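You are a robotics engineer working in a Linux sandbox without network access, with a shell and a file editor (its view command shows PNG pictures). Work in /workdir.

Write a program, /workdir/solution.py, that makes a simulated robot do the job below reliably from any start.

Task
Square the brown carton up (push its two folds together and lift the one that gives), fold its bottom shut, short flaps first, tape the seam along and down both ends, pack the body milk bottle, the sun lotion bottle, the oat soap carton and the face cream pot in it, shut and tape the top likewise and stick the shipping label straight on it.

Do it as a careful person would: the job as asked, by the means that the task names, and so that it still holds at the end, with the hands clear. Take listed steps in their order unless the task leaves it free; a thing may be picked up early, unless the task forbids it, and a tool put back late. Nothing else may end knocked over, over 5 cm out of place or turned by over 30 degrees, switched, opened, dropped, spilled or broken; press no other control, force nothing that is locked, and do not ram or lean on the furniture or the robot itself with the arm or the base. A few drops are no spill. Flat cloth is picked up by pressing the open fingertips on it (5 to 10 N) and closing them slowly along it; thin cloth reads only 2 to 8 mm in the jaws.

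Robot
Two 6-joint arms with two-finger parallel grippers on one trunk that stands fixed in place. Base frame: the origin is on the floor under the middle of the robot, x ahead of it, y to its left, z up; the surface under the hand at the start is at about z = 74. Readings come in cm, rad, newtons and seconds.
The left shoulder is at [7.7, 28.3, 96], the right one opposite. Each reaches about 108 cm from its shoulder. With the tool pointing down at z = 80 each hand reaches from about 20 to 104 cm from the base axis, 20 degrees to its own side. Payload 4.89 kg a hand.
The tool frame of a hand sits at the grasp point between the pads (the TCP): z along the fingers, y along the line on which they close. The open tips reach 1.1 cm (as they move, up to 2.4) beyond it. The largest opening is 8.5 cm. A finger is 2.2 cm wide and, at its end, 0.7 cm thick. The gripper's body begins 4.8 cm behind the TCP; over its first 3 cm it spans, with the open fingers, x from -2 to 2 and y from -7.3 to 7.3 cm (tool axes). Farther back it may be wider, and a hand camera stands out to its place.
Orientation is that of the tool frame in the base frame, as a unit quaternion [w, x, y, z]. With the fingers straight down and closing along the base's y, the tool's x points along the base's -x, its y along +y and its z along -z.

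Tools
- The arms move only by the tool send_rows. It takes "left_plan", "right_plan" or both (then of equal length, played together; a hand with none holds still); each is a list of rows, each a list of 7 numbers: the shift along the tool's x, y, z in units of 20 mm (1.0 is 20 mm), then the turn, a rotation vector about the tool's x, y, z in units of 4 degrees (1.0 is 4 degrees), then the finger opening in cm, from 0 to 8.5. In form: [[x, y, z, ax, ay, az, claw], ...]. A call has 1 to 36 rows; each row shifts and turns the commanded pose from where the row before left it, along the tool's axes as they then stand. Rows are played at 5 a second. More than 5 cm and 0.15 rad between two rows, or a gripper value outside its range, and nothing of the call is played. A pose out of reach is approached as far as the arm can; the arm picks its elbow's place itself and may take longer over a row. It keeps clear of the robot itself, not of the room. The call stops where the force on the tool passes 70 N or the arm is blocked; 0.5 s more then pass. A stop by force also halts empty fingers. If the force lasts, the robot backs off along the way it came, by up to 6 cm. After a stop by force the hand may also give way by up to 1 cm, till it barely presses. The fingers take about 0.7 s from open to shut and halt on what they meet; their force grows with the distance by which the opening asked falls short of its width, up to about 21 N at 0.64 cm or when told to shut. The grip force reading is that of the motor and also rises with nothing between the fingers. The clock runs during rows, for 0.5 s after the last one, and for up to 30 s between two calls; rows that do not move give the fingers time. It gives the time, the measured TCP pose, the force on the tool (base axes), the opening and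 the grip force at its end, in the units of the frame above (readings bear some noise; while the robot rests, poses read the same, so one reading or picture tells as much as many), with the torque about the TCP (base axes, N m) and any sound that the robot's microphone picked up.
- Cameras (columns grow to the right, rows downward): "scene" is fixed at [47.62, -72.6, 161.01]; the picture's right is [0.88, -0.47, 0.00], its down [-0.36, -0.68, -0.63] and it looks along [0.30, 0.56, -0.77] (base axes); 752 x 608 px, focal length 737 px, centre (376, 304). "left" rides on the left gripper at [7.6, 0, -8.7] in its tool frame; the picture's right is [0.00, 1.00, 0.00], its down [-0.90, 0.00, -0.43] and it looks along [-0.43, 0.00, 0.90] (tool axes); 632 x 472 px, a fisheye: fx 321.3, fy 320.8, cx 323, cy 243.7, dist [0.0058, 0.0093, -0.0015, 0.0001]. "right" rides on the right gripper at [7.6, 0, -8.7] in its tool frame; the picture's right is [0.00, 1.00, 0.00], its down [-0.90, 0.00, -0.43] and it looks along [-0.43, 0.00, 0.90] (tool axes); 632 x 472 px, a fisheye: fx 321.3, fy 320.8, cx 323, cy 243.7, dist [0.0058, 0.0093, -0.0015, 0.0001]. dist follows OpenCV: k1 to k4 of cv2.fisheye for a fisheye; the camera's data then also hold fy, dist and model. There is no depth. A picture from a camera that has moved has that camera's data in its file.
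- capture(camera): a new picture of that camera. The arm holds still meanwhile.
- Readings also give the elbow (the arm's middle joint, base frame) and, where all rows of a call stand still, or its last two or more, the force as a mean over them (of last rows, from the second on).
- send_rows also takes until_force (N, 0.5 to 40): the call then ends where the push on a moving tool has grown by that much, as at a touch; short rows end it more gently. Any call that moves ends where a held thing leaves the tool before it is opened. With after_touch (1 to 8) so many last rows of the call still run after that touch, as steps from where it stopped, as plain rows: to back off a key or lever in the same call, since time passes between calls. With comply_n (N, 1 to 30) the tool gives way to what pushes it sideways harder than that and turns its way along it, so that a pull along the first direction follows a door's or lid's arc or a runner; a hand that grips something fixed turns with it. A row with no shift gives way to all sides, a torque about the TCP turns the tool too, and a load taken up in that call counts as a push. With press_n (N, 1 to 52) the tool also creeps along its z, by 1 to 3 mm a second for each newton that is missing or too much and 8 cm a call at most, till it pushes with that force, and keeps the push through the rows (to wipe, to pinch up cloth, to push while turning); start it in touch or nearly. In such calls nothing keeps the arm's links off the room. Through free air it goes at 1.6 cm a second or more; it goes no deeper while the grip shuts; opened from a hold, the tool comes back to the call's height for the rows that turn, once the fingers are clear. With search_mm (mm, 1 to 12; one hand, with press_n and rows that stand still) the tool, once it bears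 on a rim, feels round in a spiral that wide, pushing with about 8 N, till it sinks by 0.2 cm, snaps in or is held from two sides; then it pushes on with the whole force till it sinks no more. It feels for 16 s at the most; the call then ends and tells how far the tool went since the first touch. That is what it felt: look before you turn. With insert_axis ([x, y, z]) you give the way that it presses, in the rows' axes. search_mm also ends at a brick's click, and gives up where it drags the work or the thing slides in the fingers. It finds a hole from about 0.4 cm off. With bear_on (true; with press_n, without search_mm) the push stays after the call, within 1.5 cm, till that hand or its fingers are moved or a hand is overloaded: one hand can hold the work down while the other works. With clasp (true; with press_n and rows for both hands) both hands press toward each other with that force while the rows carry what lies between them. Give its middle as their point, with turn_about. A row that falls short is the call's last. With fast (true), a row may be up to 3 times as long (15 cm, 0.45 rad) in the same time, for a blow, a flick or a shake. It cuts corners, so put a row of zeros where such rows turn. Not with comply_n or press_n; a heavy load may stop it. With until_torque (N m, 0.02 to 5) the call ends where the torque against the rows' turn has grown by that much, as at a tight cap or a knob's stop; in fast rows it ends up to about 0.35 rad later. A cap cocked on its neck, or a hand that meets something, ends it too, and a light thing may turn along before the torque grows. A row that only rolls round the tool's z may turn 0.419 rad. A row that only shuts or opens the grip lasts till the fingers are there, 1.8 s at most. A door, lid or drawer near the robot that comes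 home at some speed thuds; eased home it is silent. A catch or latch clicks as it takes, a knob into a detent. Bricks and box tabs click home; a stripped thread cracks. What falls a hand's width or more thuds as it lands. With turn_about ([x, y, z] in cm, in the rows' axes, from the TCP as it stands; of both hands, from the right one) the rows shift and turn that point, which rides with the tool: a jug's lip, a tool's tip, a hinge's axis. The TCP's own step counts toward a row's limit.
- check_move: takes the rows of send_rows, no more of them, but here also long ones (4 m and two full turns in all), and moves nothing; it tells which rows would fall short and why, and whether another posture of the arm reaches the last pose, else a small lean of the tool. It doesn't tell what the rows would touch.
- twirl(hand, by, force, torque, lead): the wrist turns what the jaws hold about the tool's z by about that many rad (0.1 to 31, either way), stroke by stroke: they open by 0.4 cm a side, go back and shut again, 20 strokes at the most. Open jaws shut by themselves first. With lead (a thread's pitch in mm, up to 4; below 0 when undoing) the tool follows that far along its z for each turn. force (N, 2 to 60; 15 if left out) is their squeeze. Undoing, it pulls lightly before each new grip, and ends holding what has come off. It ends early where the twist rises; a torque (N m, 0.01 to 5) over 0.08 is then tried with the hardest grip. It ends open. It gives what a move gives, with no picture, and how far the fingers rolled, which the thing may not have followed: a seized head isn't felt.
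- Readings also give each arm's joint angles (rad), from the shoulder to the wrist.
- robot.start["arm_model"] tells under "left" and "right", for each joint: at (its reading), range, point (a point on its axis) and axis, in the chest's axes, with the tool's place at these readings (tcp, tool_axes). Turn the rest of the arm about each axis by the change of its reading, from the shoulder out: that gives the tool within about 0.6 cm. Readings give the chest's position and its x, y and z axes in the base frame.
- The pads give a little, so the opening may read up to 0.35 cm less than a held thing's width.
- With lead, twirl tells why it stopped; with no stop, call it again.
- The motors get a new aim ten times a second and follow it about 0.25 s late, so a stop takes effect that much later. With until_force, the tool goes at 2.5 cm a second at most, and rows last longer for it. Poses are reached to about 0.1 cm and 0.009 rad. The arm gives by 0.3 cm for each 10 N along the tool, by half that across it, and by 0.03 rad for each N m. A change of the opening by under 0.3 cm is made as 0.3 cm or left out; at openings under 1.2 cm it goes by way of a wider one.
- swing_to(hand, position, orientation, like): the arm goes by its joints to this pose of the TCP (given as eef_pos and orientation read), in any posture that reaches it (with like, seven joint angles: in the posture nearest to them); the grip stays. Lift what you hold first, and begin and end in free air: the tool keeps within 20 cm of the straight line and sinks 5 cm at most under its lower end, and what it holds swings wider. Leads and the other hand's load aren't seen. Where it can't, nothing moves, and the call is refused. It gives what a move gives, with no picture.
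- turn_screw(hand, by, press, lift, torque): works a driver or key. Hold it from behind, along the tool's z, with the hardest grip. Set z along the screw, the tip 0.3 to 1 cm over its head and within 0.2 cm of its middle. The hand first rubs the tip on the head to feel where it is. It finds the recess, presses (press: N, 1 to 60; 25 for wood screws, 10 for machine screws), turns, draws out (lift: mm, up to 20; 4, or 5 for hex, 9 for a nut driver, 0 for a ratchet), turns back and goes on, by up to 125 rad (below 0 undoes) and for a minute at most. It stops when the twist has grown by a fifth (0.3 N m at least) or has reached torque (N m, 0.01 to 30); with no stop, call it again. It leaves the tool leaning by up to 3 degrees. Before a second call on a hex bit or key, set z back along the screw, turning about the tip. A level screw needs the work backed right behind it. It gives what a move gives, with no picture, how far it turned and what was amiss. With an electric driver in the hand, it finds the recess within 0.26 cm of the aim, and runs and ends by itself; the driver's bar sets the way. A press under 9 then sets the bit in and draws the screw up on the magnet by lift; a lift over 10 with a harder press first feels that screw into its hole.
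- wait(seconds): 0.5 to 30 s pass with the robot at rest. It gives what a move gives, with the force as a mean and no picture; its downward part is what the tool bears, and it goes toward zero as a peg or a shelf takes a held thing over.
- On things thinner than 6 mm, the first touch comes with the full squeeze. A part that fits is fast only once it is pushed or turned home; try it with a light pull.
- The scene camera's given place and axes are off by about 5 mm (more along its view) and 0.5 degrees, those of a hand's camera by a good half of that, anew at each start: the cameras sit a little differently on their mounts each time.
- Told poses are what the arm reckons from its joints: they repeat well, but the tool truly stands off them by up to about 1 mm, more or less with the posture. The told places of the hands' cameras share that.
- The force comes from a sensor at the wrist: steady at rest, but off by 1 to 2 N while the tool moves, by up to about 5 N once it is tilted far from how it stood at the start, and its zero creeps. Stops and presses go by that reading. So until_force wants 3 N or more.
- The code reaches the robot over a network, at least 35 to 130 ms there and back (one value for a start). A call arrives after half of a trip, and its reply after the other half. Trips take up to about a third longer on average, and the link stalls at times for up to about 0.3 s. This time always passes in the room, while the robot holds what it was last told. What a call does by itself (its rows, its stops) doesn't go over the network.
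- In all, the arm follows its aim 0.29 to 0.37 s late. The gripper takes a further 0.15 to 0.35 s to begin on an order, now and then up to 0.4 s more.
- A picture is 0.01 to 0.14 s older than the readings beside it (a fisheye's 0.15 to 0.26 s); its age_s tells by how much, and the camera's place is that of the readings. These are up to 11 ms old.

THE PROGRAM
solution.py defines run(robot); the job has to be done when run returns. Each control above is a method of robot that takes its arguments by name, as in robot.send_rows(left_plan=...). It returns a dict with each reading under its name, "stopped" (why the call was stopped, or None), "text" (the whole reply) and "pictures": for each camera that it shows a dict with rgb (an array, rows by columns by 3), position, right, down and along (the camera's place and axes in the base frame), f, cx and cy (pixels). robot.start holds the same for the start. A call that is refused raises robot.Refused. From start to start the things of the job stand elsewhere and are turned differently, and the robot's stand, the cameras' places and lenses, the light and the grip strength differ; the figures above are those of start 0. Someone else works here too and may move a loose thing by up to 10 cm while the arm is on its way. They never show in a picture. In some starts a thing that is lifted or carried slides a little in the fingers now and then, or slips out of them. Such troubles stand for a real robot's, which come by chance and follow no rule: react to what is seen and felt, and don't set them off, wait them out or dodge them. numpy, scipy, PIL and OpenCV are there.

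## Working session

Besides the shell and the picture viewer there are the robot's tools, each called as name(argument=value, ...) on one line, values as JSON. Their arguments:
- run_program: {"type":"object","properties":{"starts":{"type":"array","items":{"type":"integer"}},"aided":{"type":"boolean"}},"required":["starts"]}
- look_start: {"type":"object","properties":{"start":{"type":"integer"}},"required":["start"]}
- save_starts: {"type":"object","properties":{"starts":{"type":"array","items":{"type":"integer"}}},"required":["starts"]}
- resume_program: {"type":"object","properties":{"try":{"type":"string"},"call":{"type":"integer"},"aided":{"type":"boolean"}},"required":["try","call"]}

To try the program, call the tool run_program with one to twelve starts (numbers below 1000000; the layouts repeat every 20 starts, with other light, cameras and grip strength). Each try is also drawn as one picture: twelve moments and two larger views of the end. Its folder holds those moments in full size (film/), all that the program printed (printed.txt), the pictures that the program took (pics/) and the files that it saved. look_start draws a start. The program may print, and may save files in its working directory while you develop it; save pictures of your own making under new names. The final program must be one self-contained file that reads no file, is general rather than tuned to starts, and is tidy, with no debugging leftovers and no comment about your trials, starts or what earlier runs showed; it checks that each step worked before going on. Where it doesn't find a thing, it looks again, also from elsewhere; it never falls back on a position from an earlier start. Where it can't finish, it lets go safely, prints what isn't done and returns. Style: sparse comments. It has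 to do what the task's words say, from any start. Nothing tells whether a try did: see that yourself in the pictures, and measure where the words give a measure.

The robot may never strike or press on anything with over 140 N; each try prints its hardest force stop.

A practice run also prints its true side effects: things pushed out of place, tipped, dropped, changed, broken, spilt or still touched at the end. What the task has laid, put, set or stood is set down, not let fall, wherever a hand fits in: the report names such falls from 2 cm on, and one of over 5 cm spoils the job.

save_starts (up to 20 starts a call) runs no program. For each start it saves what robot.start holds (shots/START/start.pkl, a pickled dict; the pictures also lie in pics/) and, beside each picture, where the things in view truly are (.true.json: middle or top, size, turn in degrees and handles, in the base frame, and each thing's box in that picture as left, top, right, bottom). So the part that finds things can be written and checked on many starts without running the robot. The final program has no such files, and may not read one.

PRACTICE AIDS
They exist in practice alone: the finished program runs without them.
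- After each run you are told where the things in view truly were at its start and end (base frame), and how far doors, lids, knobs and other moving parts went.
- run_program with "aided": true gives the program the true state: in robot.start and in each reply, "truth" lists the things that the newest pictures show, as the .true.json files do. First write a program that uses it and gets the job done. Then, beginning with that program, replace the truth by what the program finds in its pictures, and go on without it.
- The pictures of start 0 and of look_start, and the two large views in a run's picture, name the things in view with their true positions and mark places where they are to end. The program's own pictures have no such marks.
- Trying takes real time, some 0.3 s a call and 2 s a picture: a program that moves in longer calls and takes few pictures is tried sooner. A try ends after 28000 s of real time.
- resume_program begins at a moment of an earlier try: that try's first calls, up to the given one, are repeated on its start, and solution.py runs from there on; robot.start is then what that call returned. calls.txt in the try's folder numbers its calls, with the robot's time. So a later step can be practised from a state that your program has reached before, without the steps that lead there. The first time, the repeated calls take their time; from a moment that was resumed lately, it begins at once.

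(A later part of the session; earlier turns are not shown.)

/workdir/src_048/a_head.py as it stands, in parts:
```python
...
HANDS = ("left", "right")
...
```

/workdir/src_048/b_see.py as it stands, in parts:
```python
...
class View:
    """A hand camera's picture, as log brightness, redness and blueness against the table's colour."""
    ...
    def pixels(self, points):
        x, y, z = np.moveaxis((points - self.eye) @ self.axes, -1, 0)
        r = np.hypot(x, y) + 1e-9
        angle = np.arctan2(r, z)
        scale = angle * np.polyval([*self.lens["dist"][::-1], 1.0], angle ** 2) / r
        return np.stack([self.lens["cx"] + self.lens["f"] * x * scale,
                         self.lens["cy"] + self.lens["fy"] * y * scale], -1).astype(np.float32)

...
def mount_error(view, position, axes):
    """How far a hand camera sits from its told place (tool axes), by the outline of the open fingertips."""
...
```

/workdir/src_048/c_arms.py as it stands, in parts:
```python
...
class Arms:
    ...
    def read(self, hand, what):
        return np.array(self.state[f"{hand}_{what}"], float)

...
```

```bash
cd /workdir; sed -n 1,380p src/e_job.py
```

```text
# ---- The job.

SEAM_BEARING = 160.0
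HIGH_RIM, LOW_RIM = WALL + FLAP, WALL + 0.2
GUN_GRIP = vec(-20.3, 3.45, 0.0)
GUN_HANDLE = GUN_GRIP - vec(*GUN_ROLL, -2.9)
ROLLER_PUSH = 7.0
LABEL_ACROSS = -3.0
LOOKOUTS = ((0, 22), (-10, 38), (4, 13))
# Width, height of the fingertips over the thing's foot, and where in the carton that foot goes.
GOODS = {
    "body milk bottle": (4.6, 0.7, (3.6, -1.2, 0.5)),
    "sun lotion bottle": (4.6, 0.7, (-3.6, -1.2, 0.5)),
    "oat soap carton": (5.5, 0.7, (0.0, -2.15, 0.4)),
    "face cream pot": (5.4, 1.5, (0.0, -2.15, 3.4)),
}


def clasping(centre, across, half, sweep):
    """Both hands with their fingertips on opposite walls, swung about the line between them."""
    return [tips_at(centre + out * half, turn(across, sweep) @ leaning(out, 30), 5.0, x=-1.1)
            for out in (across, -across)]


def gun_in_hand(sag):
    """Tool axes in the gun's axes: from the handle to the roller, toward the roll, and along the roller."""
    return turn(Y, -30 - sag) @ down()


class Job:
    """The steps of the job. Each begins with a look, so that it can be tried again, and ends with a check.

    The standing carton has its middle at c, its seam along d (toward the robot) and n across it (to the left).
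    """

    def __init__(self, robot):
        self.arms = Arms(robot)
        self.seen, self.taken_from = {}, {}
        self.edge = self.far = self.place = self.pose = self.last_look = self.gun_home = None
        self.rim, self.flaps = HIGH_RIM, np.zeros(4)

    def steps(self):
        def shutting(end):
            return [(f"fold the {end}'s short flaps", self.fold_short_flaps),
                    (f"fold the {end}'s long flaps", self.fold_long_flaps),
                    (f"tape the {end}", self.tape), ("put the tape gun back", self.fetch_gun)]

        return [("find the things", self.survey), ("square the carton up", self.square),
                ("stand it bottom up", self.stand_up), ("turn it to the hands", self.turn_round), *shutting("bottom"),
                ("tip the carton on its end", self.tip_on_end), ("set it upright", self.set_upright),
                ("spread the top flaps", self.spread),
                *((f"pack the {name}", functools.partial(self.pack, name)) for name in GOODS), *shutting("top"),
                ("lay the label on", self.lay_label), ("press the label down", self.press_label),
                ("take the hands away", self.overview)]

    def attempt(self, step):
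        for tries_left in reversed(range(5)):
            try:
                return step()
            except (Failed, self.arms.robot.Refused) as trouble:
                self.let_go()
                if not tries_left:
                    raise Failed(trouble) from trouble
                print(f"Trying again: {trouble}")

    def let_go(self):
        """Frees and lifts both hands, and puts back what they hold."""
        arms = self.arms
        for hand in HANDS:
            with contextlib.suppress(Failed, arms.robot.Refused):
                position, axes, gap = arms.aim[hand]
                if hand not in arms.holding:
                    arms.grip(hand, min(WIDE, float(arms.read(hand, "finger_gap")) + 1.5))
                    position = position - 2 * axes[:, 2]
                arms.one(hand, (position, None, None),
                         (vec(*position[:2], max(position[2] + 8 * (hand in arms.holding), TABLE + 32)), None, None))
        for hand in list(arms.holding):
            with contextlib.suppress(Failed, arms.robot.Refused):
                self.put_back(hand)

    def put_back(self, hand):
        pose = self.taken_from[hand]
        self.arms.travel(self.rim + 13, **{hand: shifted(pose, 5 * Z)})
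        self.arms.one(hand, shifted(pose, -0.2 * Z), step=0.5, until_force=8)
        self.arms.release(hand, pose[2])
        self.arms.one(hand, shifted(pose, 10 * Z))

    # Looking

    def overview(self, ahead=0.0, aside=22.0):
        x = max(self.edge, 42) + 26 + ahead
        self.arms.travel(34, **{hand: (vec(min(x, 72), y, TABLE + 44), leaning(-X, max(x - 72, 0) - 8), WIDE)
                                for hand, y in zip(HANDS, (aside, -aside))})
        return self.arms.look(*HANDS)

    def search(self, *names):
        """Looks for things from high over the table, from one place after another."""
        missing = list(names)
        for lookout in LOOKOUTS:
            views = self.overview(*lookout)
            for name in list(missing):
                middle, half = (self.seen["tray"][1] - 12, 35) if name in GOODS else (0, 70)
                pose = locate(views, name, vec(self.edge + 21, middle), half, depth=23)
                if pose is not None:
                    self.seen[name] = pose
                    missing.remove(name)
            if not missing:
                return
        raise Failed(f"I can't find the {missing[0]}")

    def find(self, name, hand, axes, offset=(0, 0, 0)):
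        """Looks at a thing from above its last known place; searches the table if it has gone from there."""
        for _ in range(2):
            self.arms.travel(self.rim + 13, **{hand: (placed(offset, self.seen[name]) + 27 * Z, axes, WIDE)})
            pose = locate(self.arms.look(hand), name, self.seen[name], 17)
            if pose is not None:
                self.seen[name] = pose
                return pose
            self.search(name)
        raise Failed(f"I can't see the {name} from above")

    def axes(self):
        d = heading(self.pose[2])
        return spot(self.pose), d, np.cross(d, Z)

    def see_carton(self, shape, form=(), spread=(), top=25.0):
        """Fits the carton's pose and form to pictures from both sides, unless the arms have just done so."""
        form, spread = np.array(form, float), np.array(spread, float)
        if self.arms.state is self.last_look:
            return form
        for higher in (0, 8):
            c, d, n = self.axes()
            across = max(d, n, key=lambda v: v[1])
            self.arms.travel(top + 8, **{hand: (c + 11 * out + (top + 19 + higher) * Z, leaning(out, 22), WIDE)
                                         for hand, out in zip(HANDS, (across, -across))})
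            views = self.arms.look(*HANDS)
            patches = [Patch(view, c + top / 2 * Z, 28, "card tape", 240) for view in views]
            starts = [np.append(self.pose + way, form)
                      for way in itertools.product(range(-9, 10, 3), range(-9, 10, 3), (-16, 0, 16))]
            for _ in range(2):
                values, share = fit(patches, lambda v: [placed(points, v) for points in shape(*v[3:])], starts,
                                    np.append((1, 1, 4), spread / 2),
                                    lambda v: 2 * np.log1p(((v[3:] - form) / spread) ** 2).sum())
                starts = [values + np.append((0, 0, 0), spread * way)
                          for way in itertools.product((0, -3, 3), repeat=len(form))]
            if share > 0.8:
                self.pose, self.last_look = values[:3], self.arms.state
                return values[3:]
        raise Failed("the carton doesn't stand as it should")

    def see_flaps(self):
        top = self.rim + FLAP * max(cosd(angle) for angle in self.flaps)
        self.flaps = self.see_carton(functools.partial(standing, self.rim), self.flaps, [12] * 4, top)
        return self.axes()

    def survey(self):
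        self.edge = table_edge(self.arms.calibrate())
        self.search("flat carton", "tray", "tape gun", "label")
        corners = placed(THINGS["flat carton"].solids[0], self.seen["flat carton"])
        self.far = max(self.edge + 42, corners[:, 0].max() + 1)

    # Setting the carton up

    def slide(self, route):
        """Presses two fingertips on the flat carton and takes it along the route."""
        middle = (route[0][2] + route[-1][2]) / 2
        way = heading(90 - middle)
        way = way / max(abs(way[0]) / 16, abs(way[1]) / 10.2)

        def hands(pose, height):
            return [tips_at(placed(side * way, pose) + height * Z, down(pose[2] - middle), 0.0) for side in (1, -1)]

        self.arms.travel(12, **dict(zip(HANDS, hands(route[0], 4))))
        self.arms.both(hands(route[0], 0), step=0.8)
        expect(all(self.arms.force(hand)[2] > 5 for hand in HANDS), "a fingertip missed the carton")
        self.arms.both(*(hands(pose, 0) for pose in route[2:-1:2] + route[-1:]), step=0.7)
        self.arms.both(hands(route[-1], 4), step=1.0)

    def make_room(self):
        for _ in range(8):
            route = slide_route(self.seen["flat carton"], room_round(kit(self.seen), self.far), self.edge)
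            if not route:
                return
            self.slide(list(itertools.takewhile(lambda pose: abs(pose[2] - route[0][2]) < 47, route)))
            self.search("flat carton", "tray", "tape gun")
        raise Failed("the flat carton won't slide to where the hands fit")

    def square(self):
        """The left hand pushes one fold along the table while the right hand lifts the other."""
        arms = self.arms
        self.search("flat carton", "tray", "tape gun")
        self.make_room()
        flat = self.seen["flat carton"]
        aligned = turn(Z, flat[2] + 90)

        def hands(angle, squeeze=0.0, press=0.0):
            fold = 18.5 - 11 * (1 - cosd(min(angle, 90))) + 0.12 * max(0, angle - 108)
            lean = np.clip((angle - 50) * 0.75, 4, 44)
            height = 0.12 + 2.2 * sind(lean)
            face = (CARD - (max(height, CARD * (1 + cosd(angle))) - CARD) * cosd(angle)) / sind(angle)
            left = tips_at(vec(0, fold + face - squeeze, height), leaning(Y, lean), 5.0, x=-1.1)
            right = tips_at(vec(0, fold - 22 - 15 * cosd(angle) + squeeze, 0.25 + 15 * sind(angle) - press),
                            turn(X, np.interp(angle, [20, 100], [22, 6])) @ down(), 5.0, y=-2.5)
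            return [(spot(flat) + aligned @ position, aligned @ axes, gap) for position, axes, gap in (left, right)]

        beside = hands(2, -1.0)
        arms.travel(14, **{hand: shifted(pose, 6 * Z) for hand, pose in zip(HANDS, beside)})
        expect(arms.both(beside, step=0.5, until_force=12), "there is no room beside the folds")
        arms.both(hands(2, 1.2), step=0.5)
        expect(all(norm(arms.force(hand)[:2]) > 15 for hand in HANDS), "the folds aren't between the hands")
        arms.both(hands(5, 1.2), hands(10, 1.1), step=0.4)
        arms.both(hands(15, 0.9), hands(20, 0.6), hands(35, 0.3), step=0.7)
        if not arms.both(*(hands(angle, 0.2, 0.1) for angle in range(40, 71, 10)), step=0.5, until_force=22):
            arms.both(hands(40), hands(20), hands(2), beside, step=1.0)
            raise Failed("the carton doesn't open")
        arms.both(*(hands(angle, 0.1, 0.2) for angle in (80, 90, 100)), hands(108, 0, 0.3), step=1.0)

        # Bent past square, the card springs back to square.
        position, axes, _ = hands(108)[0]
        out = aligned @ Y
        arms.one("left", (position - 6 * axes[:, 2] + 2 * out, None, None), (position + 14 * (out + Z), None, None))
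        arms.one("right", *(hands(angle, 0, 0.15)[1] for angle in (114, 120, 126, 131, 135)), step=0.8)
        arms.wait(3)
        arms.one("right", *(hands(angle, 0, -0.3)[1] for angle in range(130, 79, -10)), hands(80, -1, -4)[1], step=1.2)
        self.pose = vec(*(spot(flat) + out)[:2], bearing(out))
        expect(abs(self.see_carton(tube, [0], [4], 16)[0]) < 4, "the carton sprang back")

    def tip(self, start, across, end, across_end, half, sweep, height):
        """Clasps the carton at a point, lifts that to the height, turns it a quarter over and sets it down."""
        arms = self.arms
        beside = clasping(start, across, half + 2.5, sweep)
        arms.travel(29, **{hand: shifted(pose, 3 * Z) for hand, pose in zip(HANDS, beside)})
        arms.both(beside)
        free = [arms.force(hand) for hand in HANDS]
        arms.both(clasping(start, across, half - 0.45, sweep), step=0.6)
        if min(norm(arms.force(hand) - tare) for hand, tare in zip(HANDS, free)) < 7:
            arms.both(beside)
            raise Failed("the carton isn't between the hands")
        arms.both(*(clasping(vec(*(start + (end - start) * t)[:2], TABLE + height),
                             unit(across + (across_end - across) * t), half - 0.45, sweep + 90 * t)
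                    for t in np.linspace(0, 1, 7)), clasping(end + Z, across_end, half - 0.45, sweep + 90), step=1.4)
        arms.both(clasping(end, across_end, half - 0.45, sweep + 90), step=0.5)
        arms.both(clasping(end, across_end, half + 2.5, sweep + 90), step=0.8)
        arms.both(clasping(end + 6 * Z, across_end, half + 5, sweep + 70),
                  clasping(vec(*end[:2], TABLE + 28), across_end, half + 5, 0))

    def stand_up(self):
        room = room_round(kit(self.seen))
        x = max(59, self.edge + 12)
        self.place = vec(x, max(range(-15, 26), key=lambda y: min(room(x, y), 17.5) - 0.1 * abs(y)))
        self.see_carton(tube, [0], [4], 16)
        c, d, _ = self.axes()
        self.tip(c + HALF_WIDTH * Z, d, spot(self.place, FLAP + WALL / 2), Y, HALF_LENGTH, -45, 16.7)
        self.pose = vec(*self.place, 90)
        self.see_flaps()

    def turn_round(self):
        """Takes the standing carton by its short flaps and turns its seam to where both arms reach well."""
        def hands(pose, height, gap):
            return [(placed(vec(side * 11.2, 0, height), pose), down(pose[2] - 90), gap) for side in (1, -1)]

        goal, held = vec(*self.place, SEAM_BEARING), self.rim + 5.8
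        for _ in range(4):
            self.see_flaps()
            if abs(goal[2] - self.pose[2]) < 7 and norm((goal - self.pose)[:2]) < 2.5:
                return
            self.arms.travel(held + 8, **dict(zip(HANDS, hands(self.pose, held + 6, 5.0))))
            expect(self.arms.both(hands(self.pose, held, 5.0), step=0.5, until_force=8), "a flap is in the way")
            self.arms.both(hands(self.pose, held, 0.0), hands(self.pose, held, 0.0))
            self.arms.both(*(hands(pose, held + 1, 0.0) for pose in np.linspace(self.pose, goal, 8)),
                           hands(goal, held, 0.0), step=1.2)
            self.arms.both(hands(goal, held, 5.0), hands(goal, held, 5.0))
            self.arms.both(hands(goal, held + 8, 5.0))
            self.pose = goal.copy()
        raise Failed("the carton won't turn")

    def tip_on_end(self):
        c, _, n = self.see_flaps()
        goal = vec(*self.place, SEAM_BEARING) + 2 * X
        self.tip(c + (FLAP + WALL / 2) * Z, n, spot(goal, HALF_LENGTH), heading(goal[2] - 90), HALF_WIDTH, -60, 17.7)
        self.pose = goal
        self.see_carton(on_end, top=2 * HALF_LENGTH)

    def set_upright(self):
        self.see_carton(on_end, top=2 * HALF_LENGTH)
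        c, d, n = self.axes()
        goal = vec(*self.place, SEAM_BEARING) + 2 * X
        self.tip(c + d + HALF_LENGTH * Z, n, spot(goal, 6.4), heading(goal[2] - 90), HALF_WIDTH, -60, 15.9)
        self.pose, self.rim, self.flaps = goal, LOW_RIM, np.zeros(4)
        self.see_flaps()

    # Folding

    def on_flaps(self, short, angle, radius, lean, off=0.0, inside=False):
        """Both hands with their fingertips on a pair of flaps that stand at this angle."""
        c, d, n = self.axes()
        way, half, height, gap = (d, HALF_LENGTH, self.rim - 0.4, 0.0) if short else (n, HALF_WIDTH, self.rim, 5.0)
        poses = []
        for out in (way, -way):
            normal = (out * cosd(angle) + Z * sind(angle)) * (-1 if inside else 1)
            point = c + out * (half - CARD / 2) + height * Z + radius * (Z * cosd(angle) - out * sind(angle))
            poses.append(touching(point + normal * (CARD / 2 + off), normal, leaning(out, lean), gap))
        return poses

    def fold_in_turn(self, short, path, lean):
        """Each hand folds its flap while the other braces the wall, or the carton would slide; then both do."""
        arms = self.arms
        ready, beside, brace = (self.on_flaps(short, 0, radius, lean, off)
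                                for radius, off in ((3, 1.2), (-0.8, 1.2), (-1, 0)))
        for own, other in ((1, 0), (0, 1)):
            arms.one(HANDS[other], ready[other], beside[other], brace[other], step=1.0)
            folded = arms.one(HANDS[own], *(poses[own] for poses in path), step=0.5, until_force=20)
            arms.one(HANDS[own], *(poses[own] for poses in path[-2::-1] if folded), ready[own], step=1.2)
            arms.one(HANDS[other], beside[other], ready[other], step=1.0)
            expect(folded, "a flap catches")
        arms.both(*path, step=1.0)

    def fold_short_flaps(self):
        """Creased well past level, they stay down under the long flaps."""
        arms = self.arms
        self.see_flaps()

        def at(angle, off=0.0):
            return self.on_flaps(True, angle, 4.6, 8, off)

        arms.travel(self.rim + 13, **dict(zip(HANDS, self.on_flaps(True, 0, 9.5, 0, 2.5))))
        expect(arms.both(self.on_flaps(True, 0, 4.6, 4, 2.5), step=0.5, until_force=8), "a short flap is in the way")
        self.fold_in_turn(True, [at(angle) for angle in range(0, 91, 15)], 9)
        self.flaps[:2] = 60
        arms.both(at(110), at(130), at(153 if self.rim > LOW_RIM else 150), step=0.5, until_force=14)
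        arms.wait(16)
        arms.both(at(110), at(85, 3), step=1.2)
        arms.both(at(85, 11))
        self.flaps[:2] = 88
        self.see_flaps()
        expect(self.flaps[:2].min() > 70, "a short flap doesn't stay down")

    def fold_long_flaps(self):
        arms = self.arms
        c, _, n = self.see_flaps()

        def at_edges(angle, off=0.0):
            """The fingers' flat sides against the flaps' free edges, which would catch under the linkage above."""
            return [tips_at(c + out * (HALF_WIDTH - FLAP * sind(angle) + off) + (self.rim + FLAP * cosd(angle)) * Z
                            + 1.8 * leaning(out, 15)[:, 2], leaning(out, 15), 5.0, x=-1.1) for out in (n, -n)]

        widest = min(0.0, self.flaps[2:].min())
        beside = at_edges(widest, 2.0)
        arms.travel(self.rim + 13, **{hand: shifted(pose, 4 * Z) for hand, pose in zip(HANDS, beside)})
        expect(arms.both(beside, step=0.5, until_force=8), "a long flap is in the way")
        path = [self.on_flaps(False, angle, radius, 28) for angle, radius in
                ((15, 3.2), (35, 3.7), (50, 4.5), (65, 5), (80, 5), (90, 5))]
        if widest < -12:
            arms.both(*(at_edges(angle) for angle in np.linspace(widest, -5, 6)), step=0.8)
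            expect(arms.both(self.on_flaps(False, 10, 5.5, 20), self.on_flaps(False, 30, 5.2, 28), *path[2:],
                             step=0.5, until_force=20), "a flap catches")
        else:
            self.fold_in_turn(False, path, 28)
        self.flaps = vec(90, 90, 45, 45)
        arms.both(self.on_flaps(False, 96, 5, 28), step=0.5)
        arms.wait(8)
        arms.both(*path[4:1:-1], self.on_flaps(False, 30, 5, 28, 3), step=1.2)
        self.see_flaps()
        expect(self.flaps[2:].min() > 28, "a long flap doesn't stay down")

    def spread(self):
        """Bends the long flaps outward, so that a hand gets down to the bottom."""
        arms = self.arms
        self.see_flaps()

        def inside(angle, radius=5.0, off=0.0):
            return self.on_flaps(False, angle, radius, 15, off, inside=True)

        arms.travel(self.rim + 13, **dict(zip(HANDS, inside(0, 9.5, 1.6))))
        expect(arms.both(inside(0, 5.5, 1.6), step=0.5, until_force=8), "a long flap is in the way")
        arms.both(*(inside(-angle) for angle in (10, 30, 50, 70, 90, 100, 110)), step=1.0)
        arms.wait(4)
        arms.both(inside(-90), inside(-70), inside(-50), inside(-30, 6, 1), inside(-10, 12, 1), step=1.2)
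```

```bash
cd /workdir; sed -n 380,760p src/e_job.py
```

```text
        arms.both(inside(-90), inside(-70), inside(-50), inside(-30, 6, 1), inside(-10, 12, 1), step=1.2)
        self.flaps[2:] = -62
        self.see_flaps()
        expect(self.flaps[2:].max() < -40, "the long flaps sprang back")

    # Taping

    def pressing(self, out, along, across, height, gap, lean=28):
        """The left fingertips over a place on the shut flaps."""
        c, d, n = self.axes()
        return touching(c + d * along + n * across + (self.rim + CARD / 2 + height) * Z, Z, leaning(out, lean), gap)

    def take_gun(self):
        arms, gun = self.arms, self.seen["tape gun"]
        for _ in range(3):
            grip = (placed(GUN_HANDLE, gun), turn(Z, gun[2]) @ gun_in_hand(0), 5.0)
            arms.travel(12, right=opened(shifted(grip, 7 * Z), WIDE))
            again = locate(arms.look("right"), "tape gun", gun, 14)
            if again is not None and norm((again - gun)[:2]) < 1.5:
                break
            gun = self.find("tape gun", "right", down(gun[2]), (-6, 0, 0))
        expect(arms.one("right", grip, step=0.5, until_force=8), "the tape gun's handle isn't free")
        self.taken_from["right"] = grip
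        arms.grasp("right", 2.2)
        arms.one("right", shifted(grip, (self.rim + 11) * Z), step=1.5)

    def see_fallen_gun(self):
        for lookout in LOOKOUTS:
            gun = locate_fallen_gun(self.overview(*lookout), vec(self.edge + 18, -10), 45, (0, self.rim))
            if gun is not None:
                floor, views, hand = self.rim * (gun[2] > TABLE + self.rim), [], HANDS[int(gun[1] < 0)]
                for aside in (8, -8):
                    above = spot(gun, max(self.rim + 14, floor + 24)) + aside * heading(gun[3] + 90)
                    self.arms.travel(self.rim + 14, **{hand: (above - X * max(above[0] - 76, 0), down(), WIDE)})
                    views += self.arms.look(hand)
                gun = locate_fallen_gun(views, gun, 14, [floor])
                if gun is not None:
                    return gun
        raise Failed("I can't find the tape gun")

    def lay_gun_right(self, gun, side):
        """Held by the end of its handle, the gun pivots till it hangs, and can then be laid down on any side."""
        arms, home = self.arms, self.gun_home
        on_edge, flipped = side % 2, side not in (0, -1)
        end = gun[:3] - 6 * gun_axes(*gun[3:])[:, 0]
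        reaching = turn(heading(gun[3] + 90), -np.clip(2 * (end[0] - 82), 0, 30) * cosd(gun[3]))
        grip = (vec(*end[:2], max(end[2], TABLE + 2.7)),
                reaching @ down(20 + np.clip(wrap(gun[3] + 180 * flipped - 20), -153, 147)), 4.8 + on_edge)
        rest, ahead = placed(GUN_HANDLE - 6 * X + 2 * on_edge * Z, home), heading(home[2])

        def laying(angle, lean, roll=0.0):
            """A gun on edge comes down aslant, with its roll lowest, so that it sinks onto its plate."""
            return (rest + 26.5 * (ahead * (1 - cosd(angle)) + Z * sind(angle)),
                    turn(ahead, roll * on_edge) @ leaning(-ahead, lean), 6.0)

        self.overview(-10, 38)
        above, past = vec(min(end[0], 90), end[1], TABLE + 26), vec(min(end[0], 80), -30, TABLE + 32)
        arms.travel(32, right=(past, *grip[1:]))
        arms.one("right", (above, None, None), shifted(grip, 5 * Z))
        arms.one("right", grip, step=0.5, until_force=8)
        expect(norm(arms.measured("right")[0] - grip[0]) < 1.5, "the end of the tape gun's handle isn't free")
        self.taken_from["right"] = grip
        arms.grasp("right", 3.0, 1.3)
        over = vec(min(rest[0] + 8, 62), -32, TABLE + 39)
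        arms.one("right", *((point, None, None) for point in (grip[0] + 5 * Z, above, past, over)), step=1.5)
        arms.travel(39, right=(over, down(home[2]), 0.0))
        arms.one("right", (over, leaning(-ahead, -33 * flipped), None), (over, leaning(-ahead, 20), None),
                 shifted(laying(60, 38), 5 * Z), laying(60, 38), laying(45, 32), laying(30, 26, 12),
                 laying(15, 20, 25), laying(0, 15, 50), step=1.0)
        arms.release("right", 6.0)
        arms.one("right", shifted(arms.aim["right"], -6 * arms.aim["right"][1][:, 2]), (rest + 20 * Z, None, None))

    def fetch_gun(self):
        """Brings a gun that has fallen, or can't be gripped where it lies, back to its place."""
        for tries in range(4):
            if self.gun_home is None:
                return
            gun = self.see_fallen_gun()
            side = round(wrap(gun[5]) / 90)
            if (side == 0 and abs(wrap(gun[3] - self.gun_home[2])) < 20
                    and norm(gun[:3] - placed(GUN_HANDLE, self.gun_home)) < 2.5 + 2 * tries):
                self.seen["tape gun"], self.gun_home = self.gun_home, None
                return
            self.lay_gun_right(gun, side)
        raise Failed("the tape gun won't lie as it should")

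    def gun_at(self, along, height, tilt, held):
        """The right hand's pose for a place of the roller over the seam; held is the gun's sag and length."""
        c, d, _ = self.axes()
        a, b = -d * sind(tilt) - Z * cosd(tilt), -d * cosd(tilt) + Z * sind(tilt)
        gun = np.column_stack([a, b, np.cross(a, b)])
        return (c + d * along + (self.rim + CARD / 2 + height) * Z + gun @ vec(-held[1], GUN_GRIP[1], -0.15),
                gun @ gun_in_hand(held[0]), 0.0)

    def see_roller(self, held):
        """Measures how the gun sits in the fingers, from the left camera's view of its roller."""
        view = self.arms.look("left")[0]
        position, axes = self.arms.measured("right")

        def roller(values):
            points = np.vstack([drum(1.3, (-2.4, 2.4)), block([-3], [1.25], (-2.4, 2.4))])
            return [(points - vec(-values[1], GUN_GRIP[1], -0.15)) @ gun_in_hand(values[0]) @ axes.T + position]

        patch = Patch(view, roller(held)[0].mean(axis=0), 9, "tape orange")
        patch.score = ndimage.grey_closing(patch.score, 15)  # bridges the glint on the tape
        held, share = fit([patch], roller, [held + (sag, slide) for sag in range(-12, 13, 2) for slide in range(-2, 3)],
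                          (1.0, 0.4), lambda values: (values[1] + GUN_GRIP[0]) ** 2)
        expect(share > 0.35 and abs(held[0] - 7) < 14, "the tape gun has turned in the fingers")
        return held

    def lay_tape(self):
        """Rolls the tape up the far wall, along the seam and down the near wall, where it tears off."""
        arms = self.arms
        _, d, n = self.axes()
        held, leg = vec(8.0, 20.3), 6.0 if self.rim > LOW_RIM else 4.5
        arms.one("right", self.gun_at(-15.5, 9, 0, held))
        for _ in range(3):
            arms.one("right", self.gun_at(-14.5, 2.0, 0, held), step=1.5)
            before, held = held, self.see_roller(held)
            if abs(held - before) @ (0.36, 1) < 0.6:
                break

        def roll(*places, step, shift=(0.0, 0.0)):
            poses = [self.gun_at(along + shift[0], up + shift[1], tilt, held) for along, up, tilt in places]
            arms.one("right", *poses, step=step)

        def bear(place, way, stiffness):
            """Shifts the roller that way (along, up) till it presses as it should."""
            shift = 0.0
            for _ in range(4):
                roll(place, step=0.4, shift=vec(*way) * shift)
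                arms.wait()
                push = (free - arms.force("right")) @ (d * way[0] + Z * way[1])
                if -1.3 < push - ROLLER_PUSH < 2.8:
                    break
                shift = np.clip(shift + (ROLLER_PUSH - push) / stiffness, -1.5, 1.5)
            expect(push > 4, "the roller doesn't bear on the carton")
            return vec(*way) * shift

        roll((-14.5, -leg, 0), step=1.5)
        arms.wait()
        free = arms.force("right")
        shift = bear((-10.9, -leg, 0), (1, 0), 5)
        roll((-10.9, -leg / 2, 5), (-10.9, -0.3, 12), step=0.6, shift=shift)
        roll((-11.2, 0.7, 15), (-11.2, 1.1, 15), (-10.5, 1.1, 15), step=0.3, shift=shift / 2)
        shift = bear((-9.5, 0.9, 15), (0, -1), 20)
        roll((-4, 0.9, 20), step=0.8, shift=shift)

        # The tape now holds the flaps; the left hand makes way and pins the carton from the side.
        lifted = shifted(arms.aim["left"], 4 * Z)
        arms.one("left", lifted, shifted(lifted, 12 * n), self.pressing(n, -1, 13, 5, 5.0),
                 self.pressing(n, -1, 6, 2.5, 5.0))
        arms.one("left", self.pressing(n, -1, 6, -0.9, 5.0), step=0.6)
        roll((4, 0.8, 35), (10.5, 0.5, 55), step=0.9, shift=shift)
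        roll((12.5, 0.5, 58), (13.2, 0, 60), (13.6, -1.5, 60), step=0.6, shift=shift)
        arms.wait()
        free = arms.force("right")
        shift = bear((11.8, -1.5, 60), (-1, 0), 14)
        roll((11.8, -leg, 60), step=0.6, shift=shift)
        roll((14.5, -leg, 60), (16, 2 - leg, 55), (16, 8, 30), step=1.5)
        arms.both([shifted(arms.aim["left"], 8 * Z + 6 * n), shifted(arms.aim["right"], 12 * X - 22 * Y)])

    def is_taped(self):
        """Whether there is tape on both sides of the whole seam and on both end walls."""
        c, d, _ = self.axes()
        top = self.rim + CARD / 2
        self.arms.travel(top + 14, left=(c + 11 * d + (top + 14) * Z, leaning(d, 25), WIDE),
                         right=(c - 11 * d + (top + 14) * Z, leaning(heading(self.pose[2] + 145), 25), WIDE))
        views = self.arms.look(*HANDS)
        grids = [sheet((x, x + 7), (y, y + 0.4), top) for x in (-10.5, -3.5, 3.5) for y in (-0.9, 0.5)]
        grids += [sheet((top - 3.2, top - 1), (-0.9, 0.9), x)[..., ::-1] for x in (HALF_LENGTH, -HALF_LENGTH)]
        return all(share_of(views, placed(grid, self.pose), "tape orange") > 0.7 for grid in grids)

    def tape(self):
        arms = self.arms
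        if self.flaps.min() > 85 and self.is_taped():
            return
        self.fetch_gun()
        _, d, _ = self.see_flaps()
        self.gun_home = self.seen["tape gun"]
        self.find("tape gun", "right", down(self.gun_home[2]), (-6, 0, 0))
        arms.travel(self.rim + 13, left=self.pressing(d, 8, 0, 6.5, WIDE))
        arms.one("left", self.pressing(d, 8, 0, 2, 8.0), self.pressing(d, 8, 0, 0, 7.0),
                 self.pressing(d, 8, 0, -0.8, 7.0), step=0.8)
        expect(7 < arms.force("left")[2] < 35, "the flaps don't lie flat under the fingers")
        self.take_gun()
        self.lay_tape()
        self.flaps = np.full(4, 90.0)
        self.put_back("right")
        self.gun_home = None
        self.see_flaps()
        expect(self.is_taped(), "the tape doesn't cover the seam and both ends")

    # Packing

    def drag_clear(self, name, grip):
        """Draws a thing by its top away from its neighbours and from the tray's rim."""
        arms, pose, half = self.arms, self.seen[name], GOODS[name][0] / 2
        arms.one("left", shifted(grip, 22 * Z))
        views = arms.look("left")
        others = {other: locate(views, other, pose, 18) for other in GOODS if other != name}
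        corners = placed(block((-14.3, 14.3), (-9.3, 9.3), [0]), self.seen["tray"])
        room = room_round([placed(THINGS[other].solids[0], at) for other, at in others.items() if at is not None]
                          + [corners[[a, b]] for a, b in ((0, 1), (1, 3), (3, 2), (2, 0))])
        needed = np.vstack([outline((-1.5, 1.5), (-half - 2.2, half + 2.2)) @ grip[1].T + grip[0],
                            placed(THINGS[name].solids[0] * 0.9, pose)])
        shift = max((reach * heading(yaw) for reach in (1.5, 3, 4.5, 6) for yaw in range(0, 360, 15)),
                    key=lambda way: min(room(*(needed + way)[:, :2].T).min(), 1.5) - 0.1 * norm(way))
        on_top = tips_at(spot(pose, 2.5), grip[1], 1.5)
        arms.one("left", *[shifted(on_top, 8 * Z)] * 3)
        expect(not arms.one("left", on_top, step=0.5, until_force=4), f"the {name} isn't under the fingertips")
        arms.wait()
        pressing = shifted(arms.aim["left"], (arms.force("left")[2] - 7) / 25 * Z)
        arms.one("left", pressing, shifted(pressing, shift), shifted(pressing, shift + 3 * Z), step=0.5)
        self.seen[name] = pose + shift

    def grip_on(self, name, floor=0.4):
        """Fingers open round a thing, with the camera on the side away from the carton."""
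        pose, (width, height, _) = self.seen[name], GOODS[name]
        way = self.axes()[2] if "pot" in name else heading(115 + wrap(pose[2] - 115, 180))
        middle = placed(X, pose) - 0.6 * way if "bottle" in name else spot(pose)
        return opened(tips_at(middle + (floor + height) * Z, leaning(way, 0), width), width + 1.8)

    def lift(self, name, grip):
        self.taken_from["left"] = grip
        self.arms.grasp("left", GOODS[name][0])
        self.arms.one("left", shifted(grip, 3 * Z), step=1.0)

    def take(self, name):
        arms, axes, clear = self.arms, leaning(self.axes()[2], 0), (5.2 - GOODS[name][1]) * Z
        self.seen.setdefault(name, self.seen["tray"])
        self.find(name, "left", axes)
        for _ in range(4):
            arms.travel(self.rim + 10 if arms.aim["left"][0][2] > TABLE + 15 else 12,
                        left=opened(shifted(self.grip_on(name), clear), WIDE))
            before, pose = self.seen[name], locate(arms.look("left"), name, self.seen[name], 14)
            self.seen[name] = self.find(name, "left", axes) if pose is None else pose
            if pose is not None and norm((pose - before)[:2]) < 1.5:
                break
        grip = self.grip_on(name)
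        arms.one("left", *[shifted(grip, clear)] * 3)
        if not arms.one("left", grip, step=0.5, until_force=6):
            self.drag_clear(name, grip)
            raise Failed(f"there was no room beside the {name}")
        self.lift(name, grip)

    def take_again(self, name):
        """Picks up a thing that fell into the carton, if the hand fits round it."""
        grip = self.grip_on(name, GOODS[name][2][2])
        self.arms.travel(22, left=shifted(grip, 18 * Z))
        with contextlib.suppress(Failed):
            if self.arms.one("left", grip, step=0.5, until_force=6):
                self.lift(name, grip)
                return True
        self.let_go()
        print(f"The {name} stays as it lies in the carton.")
        return False

    def part_bottles(self):
        """Opens the fingers between the bottles, which makes a bed for the soap."""
        arms = self.arms
        c, d, n = self.axes()
        middle = np.mean([(spot(self.seen[name]) - c) @ d for name in GOODS if "bottle" in name])
        between = tips_at(c + np.clip(middle, -1.5, 1.5) * d - 1.8 * n + 2.1 * Z, leaning(n, 0), 0.0)
        arms.travel(self.rim + 13, left=shifted(between, 4 * Z))
        arms.one("left", between, step=0.5, until_force=10)
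        if arms.measured("left")[0][2] < between[0][2] + 0.9:
            between = tips_at(c - 1.8 * n + 2.1 * Z, leaning(n, 0), 0.0)
            arms.one("left", *(opened(shifted(between, -0.02 * gap ** 2 * Z), gap)
                               for gap in (2, 4, 6, 7, 8, WIDE, WIDE)))
            arms.grip("left", 6.0)
        arms.one("left", shifted(arms.aim["left"], 20 * Z))

    def is_packed(self, name):
        arms = self.arms
        c, _, n = self.axes()
        arms.travel(22, left=(c - 2 * n + 22 * Z, leaning(n, 0), WIDE))
        pose = locate(arms.look("left"), name, c, 11)
        if pose is None or any(abs(turn(Z, -self.pose[2]) @ (spot(pose) - c)) > (HALF_LENGTH, HALF_WIDTH, 1)):
            return False
        self.seen[name] = pose
        return True

    def pack(self, name):
        arms = self.arms
        c, d, n = self.see_flaps()
        width, height, (along, across, floor) = GOODS[name]
        if name not in self.seen or not self.is_packed(name):
            if name == "oat soap carton":
                self.part_bottles()
            self.take(name)
        elif not self.take_again(name):
            return
        goal = tips_at(c + d * along + n * across + (floor + height) * Z, leaning(n, 0), width)
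        arms.travel(self.rim + 13, left=shifted(goal, (self.rim + 1.5 - floor) * Z))
        arms.check_hold("left")
        if arms.one("left", shifted(goal, 1.2 * Z), step=0.5, until_force=8):
            arms.one("left", shifted(goal, -0.8 * Z), step=0.25, until_force=4)
        expect(arms.measured("left")[0][2] - goal[0][2] + floor < 4.8, f"the {name} doesn't go in")
        arms.release("left", width + 1.2)
        arms.one("left", (c - 2 * n + 22 * Z, None, None), step=2.0)
        expect(self.is_packed(name), f"I don't see the {name} in the carton")

    # Labelling

    def take_label(self):
        """Pinches the corner that stands out over the feeder, from the right side, and peels the label off."""
        arms = self.arms
        label = self.find("label", "right", down())
        along, inward = heading(label[2]), heading(label[2] + 90)
        axes = frame(inward * cosd(26) - Z * sind(26), -along)

        def corner(depth, height, gap):
            return opened(tips_at(placed((-4.7, depth - 3.8, 7.5 + height), label), axes, 0.0), gap)

        arms.travel(20, right=corner(-3, 1, 3.0))
        expect(arms.one("right", corner(1.8, 0, 3.0), step=0.5, until_force=6), "the label's corner isn't free")
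        arms.one("right", corner(1.8, 0.6, 3.0), corner(1.8, 0.6, 0.0), corner(1.8, 0.6, 0.0))
        arms.one("right", corner(1.8, 5, 0.0), corner(0, 10, 0.0), step=0.5)

    def lay_label(self):
        arms = self.arms
        c, d, n = self.see_flaps()
        top = self.rim + CARD / 2
        arms.travel(top + 14, left=self.pressing(n, 0, 2, 10, WIDE))
        self.take_label()

        # The label droops from the pinch so that its far edge touches first.
        aim = c + LABEL_ACROSS * n + top * Z
        axes, pinch = frame(n * cosd(20) - Z * sind(20), d), aim + 4.7 * d + (3.8 - 5.8 * cosd(20)) * n

        def holding(back, height, gap=0.0):
            return opened(tips_at(pinch - back * n + height * Z, axes, 0.0), gap)

        def hanging(values):
            paper = block(np.linspace(-10.4, 1, 5), (-2.0, 5.8), [0])
            paper[:, 2] = -0.015 * paper[:, 0] ** 2
            plane = np.array([d, n * cosd(28) - Z * sind(28), Z * cosd(28) + n * sind(28)])
            return [pinch + 4.5 * Z + (paper @ turn(Z, values[2]).T + vec(*values[:2], 0)) @ plane]

        arms.travel(top + 12, right=holding(0, 4.5))
        values, share = fit([Patch(arms.look("left")[0], aim + 3 * Z, 12, "white")], hanging,
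                            list(itertools.product((-1, 0, 1), (-1, 0, 1), range(-20, 21, 5))), (0.4, 0.4, 3))
        expect(share > 0.55, "the label isn't in the fingers")
        axes, pinch = turn(Z, values[2]) @ axes, pinch - d * values[0] - n * values[1]
        arms.one("right", holding(0, 4.5), holding(0, 2.0), step=0.5)
        arms.one("right", holding(0, 2.0, 1.0), holding(0, 2.0, 1.0), holding(0, 1.7, 1.0))
        arms.one("left", self.pressing(n, 0, -1.0, 4, 6.0), self.pressing(n, 0, -2.0, 2, 6.0))
        arms.one("left", self.pressing(n, 0, -2.0, -0.5, 6.0), step=0.4)
        arms.one("right", holding(5, 1.7, 1.0), step=0.5)
        arms.one("right", holding(12, 8, 1.0))

    def press_label(self):
        arms = self.arms
        c, _, n = self.axes()
        top = self.rim + CARD / 2
        for across, gap in itertools.product((-0.7, -3.0, -5.4), (8.0, 2.6)):
            above = self.pressing(n, 0, across, 1.5, gap, 8)
            arms.one("left", shifted(arms.aim["left"], 2 * Z), above, above, above, step=1.0)
            arms.one("left", shifted(above, -2 * Z), step=0.4)
        arms.one("left", shifted(arms.aim["left"], 3 * Z), self.pressing(n, 0, 2, 10, WIDE))
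        aim = c + LABEL_ACROSS * n + top * Z
        stuck, share = fit([Patch(arms.look("left")[0], aim, 12, "white")],
                           lambda pose: [placed(block((-5.7, 5.7), (-3.8, 3.8), [top]), pose)],
                           [(aim[0], aim[1], self.pose[2])], (0.5, 0.5, 3))
        expect(share > 0.75 and abs(stuck[2] - self.pose[2]) < 5, "it doesn't lie flat and straight")


def run(robot):
    job = Job(robot)
    steps = job.steps()
    for done, (name, step) in enumerate(steps):
        try:
            job.attempt(step)
        except Failed as trouble:
            print(f"Could not {name}: {trouble}.")
            if step != job.fetch_gun:
                print(f"Not done: {'; '.join(name for name, _ in steps[done:])}.")
                return
    print("The carton is packed, taped and labelled.")
```

```bash
cd /workdir; ls shots/216 shots/216/* | head -30; python3 - <<'E'
import json
print(open('/workdir/shots/216/pics/000_left.true.json').read()[:2500])
E
cat dev/build.sh; ls dev
```

```text
shots/216/start.pkl

shots/216:
pics
start.pkl

shots/216/pics:
000_left.json
000_left.png
000_left.true.json
000_right.json
000_right.png
000_right.true.json
000_scene.json
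000_scene.png
000_scene.true.json
{"time_s": 0.0, "things": [{"name": "brown carton", "centre": [58.9, 8.6, 74.2], "size": [22.0, 10.1, 0.4], "yaw": -12.0, "tilt": 0, "foot_top_z": [74.0, 74.3], "box": [37, 79, 115, 209]}, {"name": "body milk bottle", "centre": [50.2, 44.4, 75.7], "size": [4.6, 2.6, 11.1], "yaw": -1.0, "tilt": 90, "foot_top_z": [74.4, 77.0], "box": [252, 60, 356, 104]}, {"name": "brown carton inside", "top": [57.9, 4.2, 81.8], "size": [20.8, 13.8], "yaw": -12.0}, {"name": "sun lotion bottle", "centre": [58.6, 44.3, 75.7], "size": [4.6, 2.6, 11.1], "yaw": -1.0, "tilt": 90, "foot_top_z": [74.4, 77.0], "box": [255, 133, 354, 174]}, {"name": "oat soap carton", "centre": [49.9, 30.4, 75.9], "size": [5.5, 8.0, 3.0], "yaw": -1.0, "tilt": 0, "foot_top_z": [74.4, 77.4], "box": [143, 58, 228, 117]}, {"name": "face cream pot", "centre": [58.3, 30.2, 76.4], "size": [5.4, 5.4, 4.0], "yaw": -1.0, "tilt": 0, "foot_top_z": [74.4, 78.4], "box": [161, 133, 216, 184]}, {"name": "shipping label", "centre": [56.8, -47.2, 81.5], "size": [7.6, 11.4, 0.0], "yaw": -120.0, "tilt": 0, "foot_top_z": [81.4, 81.6]}, {"name": "brown carton left bottom flap", "centre": [53.6, 1.0, 74.8], "handles": [[55.3, -2.4, 74.9]], "moves": "turns", "axis": [0.98, -0.21, 0.03], "pivot": [54.4, 4.8, 74.8], "now": 0.0, "shut_open": [90.0, 0.0], "box": [6, 84, 68, 197]}, {"name": "yellow kit tray", "centre": [54.3, 37.8, 74.9], "size": [19.0, 29.0, 1.8], "yaw": -1.0, "tilt": 0, "foot_top_z": [74.0, 75.8], "box": [117, 34, 385, 203]}, {"name": "brown carton front bottom flap", "centre": [57.0, -0.1, 74.2], "handles": [[52.8, -2.2, 74.2]], "moves": "turns", "axis": [-0.98, 0.21, 0.0], "pivot": [57.8, 3.6, 74.2], "now": 0.0, "shut_open": [90.0, 0.0], "box": [7, 84, 68, 200]}, {"name": "brown carton back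 bottom flap", "centre": [71.6, -3.3, 75.1], "handles": [[74.5, -7.0, 75.1]], "moves": "turns", "axis": [0.98, -0.21, 0.0], "pivot": [72.4, 0.4, 75.1], "now": 0.0, "shut_open": [90.0, 0.0], "box": [21, 182, 69, 302]}, {"name": "brown carton left wall", "centre": [55.4, 9.3, 74.8], "moves": "turns", "axis": [-0.21, -0.98, 0.0], "pivot": [62.8, 7.7, 74.9], "now": 2.0, "shut_open": [90.0, 0.0], "box": [36, 80, 110, 206]}, {"name": "red tape gun", "centre": [67.2, -24.4, 76.9], "size": [30.7, 12.5, 5.8], "yaw": -22.0, "tilt": 0, "foot_top_z": [74.0, 79.8], "handles": [[57.8, -22.4, 76.9]], "box": [-47, 142, 10, 293]}, {"name": "brown carton right bottom flap", "centre": [75.1, -3.7, 74.4], "handles": [[72.1, -6.1, 74.4]], "move
#!/bin/bash
# usage: build.sh final | dev [stop_after [try step]]
cd /workdir
if [ "$1" = final ]; then cat src/*.py | grep -v '# DEV' > solution.py; exit; fi
n=$(cat src/[a-d]*.py | wc -l)
cat src/*.py dev/probe.py | sed "s/JOB_OFFSET/$n/" > solution.py
[ -n "$2" ] && [ "$2" != - ] && sed -i "s/^STOP_AFTER = None/STOP_AFTER = $2/" solution.py
if [ -n "$3" ]; then d=$(ls -d runs/$3* | head -1); echo "RESUME = '$(cat $d/state_$(printf %02d $4).txt)'" >> solution.py; echo $d; grep "^STEP $4 " $d/log.txt; fi
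python3 -c "import ast;ast.parse(open('solution.py').read())"
base.py
build.sh
cam.py
cfg.sh
common.py
dbg.py
dry.py
dry2.py
dry3.py
ends.py
ev.py
ev_all.py
ev_pot.py
ev_show.py
ev_tone.py
fake.py
filt.py
final_049.py
geo.py
insp.py
k1.py
k2.py
k3.py
kin.py
last.sh
lay.py
layouts.pkl
legs.py
lg.sh
mont.py
mounts.py
moved.py
p1.py
probe.py
t1.py
t10.py
t11.py
t12.py
t13.py
t14.py
t15.py
t16.py
t17.py
t18.py
t19.py
t2.py
t20.py
t21.py
t22.py
t23.py
t24.py
t25.py
t3.py
t4.py
t5.py
t6.py
t7.py
t8.py
t9.py
tp.py
v1.py
v2.py
v3.py
v4.py
v5.py
v6.py
vg.py
vw.py
```

```bash
cd /workdir; cat > dev/mounts.py <<'E'
import sys,glob,json,cv2,pickle,os
for f in sorted(glob.glob('/workdir/src/[ab]*.py')): exec(compile(open(f).read(),f,'exec'))
np.set_printoptions(precision=2, suppress=True, linewidth=200)
def load(s):
    return pickle.load(open('/workdir/shots/%d/start.pkl'%s,'rb'))
def meas(st,hand):
    w,x,y,z=st[hand+'_orientation']; return np.array(st[hand+'_eef_pos'],float),Rotation.from_quat([x,y,z,w]).as_matrix()
if __name__=='__main__':
    tiles=[]
    for s in sorted(int(d) for d in os.listdir('/workdir/shots')):
        st=load(s); out=[]
        for hand in HANDS:
            v=View(st['pictures'][hand]); p,a=meas(st,hand); m=mount_error(v,p,a); out.append(m)
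            if str(s) in sys.argv[1:]:
                im=cv2.resize(st['pictures'][hand]['rgb'][...,::-1].copy(),None,fx=3,fy=3,interpolation=cv2.INTER_CUBIC)
                for a0,b0 in [((1.1, 4.9, 1.12), (1.1, 4.3, 1.12)), ((1.0, 4.25, 1.12), (-1.0, 4.25, 1.12)),((-1.1, 4.25, 1.0), (-1.1, 4.25, -1.5))]:
                    for sg in (1,-1):
                        pts=(np.linspace(a0,b0,12)*(1,sg,1)-(m+0.24*Z))@a.T+p
                        for q in v.pixels(pts): cv2.circle(im,(int(q[0]*3+1),int(q[1]*3+1)),2,(0,0,255),-1)
                tiles.append(im[3*230:3*420,3*130:3*510])
        print(s,*out)
    if tiles: cv2.imwrite('/workdir/view/mounts.png',np.vstack([np.hstack(tiles[i:i+2]) for i in range(0,len(tiles),2)]))
E
python3 dev/mounts.py 216 215
```

```text
0 [ 0.06 -0.16  0.18] [ 0.24 -0.1  -0.27]
1 [-0.1   0.02  0.25] [-0.26 -0.29  0.51]
2 [-0.09 -0.1   0.04] [ 0.07 -0.13 -0.09]
3 [-0.41  0.16  0.32] [ 0.09  0.35 -0.43]
4 [ 0.1  -0.21  0.17] [ 0.14 -0.18 -0.11]
5 [ 0.13 -0.18 -0.3 ] [ 0.21  0.07 -0.2 ]
6 [ 0.05  0.16 -0.09] [ 0.19  0.06 -0.14]
7 [0.12 0.24 0.18] [-0.17  0.28 -0.73]
8 [0.24 0.56 0.24] [-0.18  0.16  0.04]
9 [ 0.64  0.   -0.38] [ 0.26 -0.03  0.43]
10 [-0.12  0.07  0.13] [ 0.09  0.28 -0.16]
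11 [0.17 0.09 0.44] [-0.45  0.34  0.13]
12 [-0.36  0.1  -0.11] [0.09 0.16 0.21]
13 [-0.19  0.14  0.02] [-0.16 -0.39 -0.18]
14 [ 0.06  0.22 -0.3 ] [ 0.01  0.   -0.05]
15 [ 0.29 -0.21  0.18] [-0.28  0.1   0.1 ]
16 [ 0.21  0.06 -0.22] [-0.08  0.22  0.37]
17 [ 0.5   0.13 -0.31] [-0.08  0.16  0.28]
18 [ 0.04 -0.08 -0.28] [ 0.08  0.08 -0.29]
19 [-0.16  0.16  0.  ] [-0.09 -0.26  0.34]
200 [ 0.07 -0.19 -0.42] [ 0.09  0.18 -0.3 ]
201 [ 0.18  0.01 -0.14] [-0.09  0.41  0.38]
202 [ 0.27  0.08 -0.86] [-0.03 -0.06  0.05]
203 [-0.33 -0.15  0.17] [-0.58  0.11  0.48]
204 [0.21 0.14 0.22] [ 0.49 -0.25 -0.39]
205 [-0.11 -0.31 -0.23] [ 0.15 -0.19 -0.1 ]
206 [-0.26  0.04  0.41] [-0.15 -0.02  0.27]
207 [-0.12  0.09 -0.06] [-0.35 -0.24 -0.  ]
208 [ 0.06  0.05 -0.65] [-0.18  0.04  0.28]
209 [ 0.18 -0.06  0.4 ] [-0.18 -0.17  0.14]
210 [-0.48 -0.2   0.27] [-0.    0.32  0.1 ]
211 [ 0.08 -0.16 -0.37] [-0.6   0.37  0.44]
212 [ 0.22  0.03 -0.42] [-0.09 -0.42 -0.3 ]
213 [-0.2  -0.27  0.  ] [-0.13  0.06  0.55]
214 [ 0.1   0.3  -0.09] [-0.34 -0.15  0.04]
215 [ 0.15  0.2  -0.15] [ 0.45 -0.13 -0.27]
216 [ 0.07  0.87 -0.5 ] [-0.35  0.01 -0.  ]
217 [ 0.38  0.1  -0.02] [-0.47 -0.16  0.08]
218 [ 0.08  0.02 -0.73] [-0.06  0.06 -0.41]
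219 [-0.28 -0.16 -0.33] [-0.13  0.03 -0.1 ]
```

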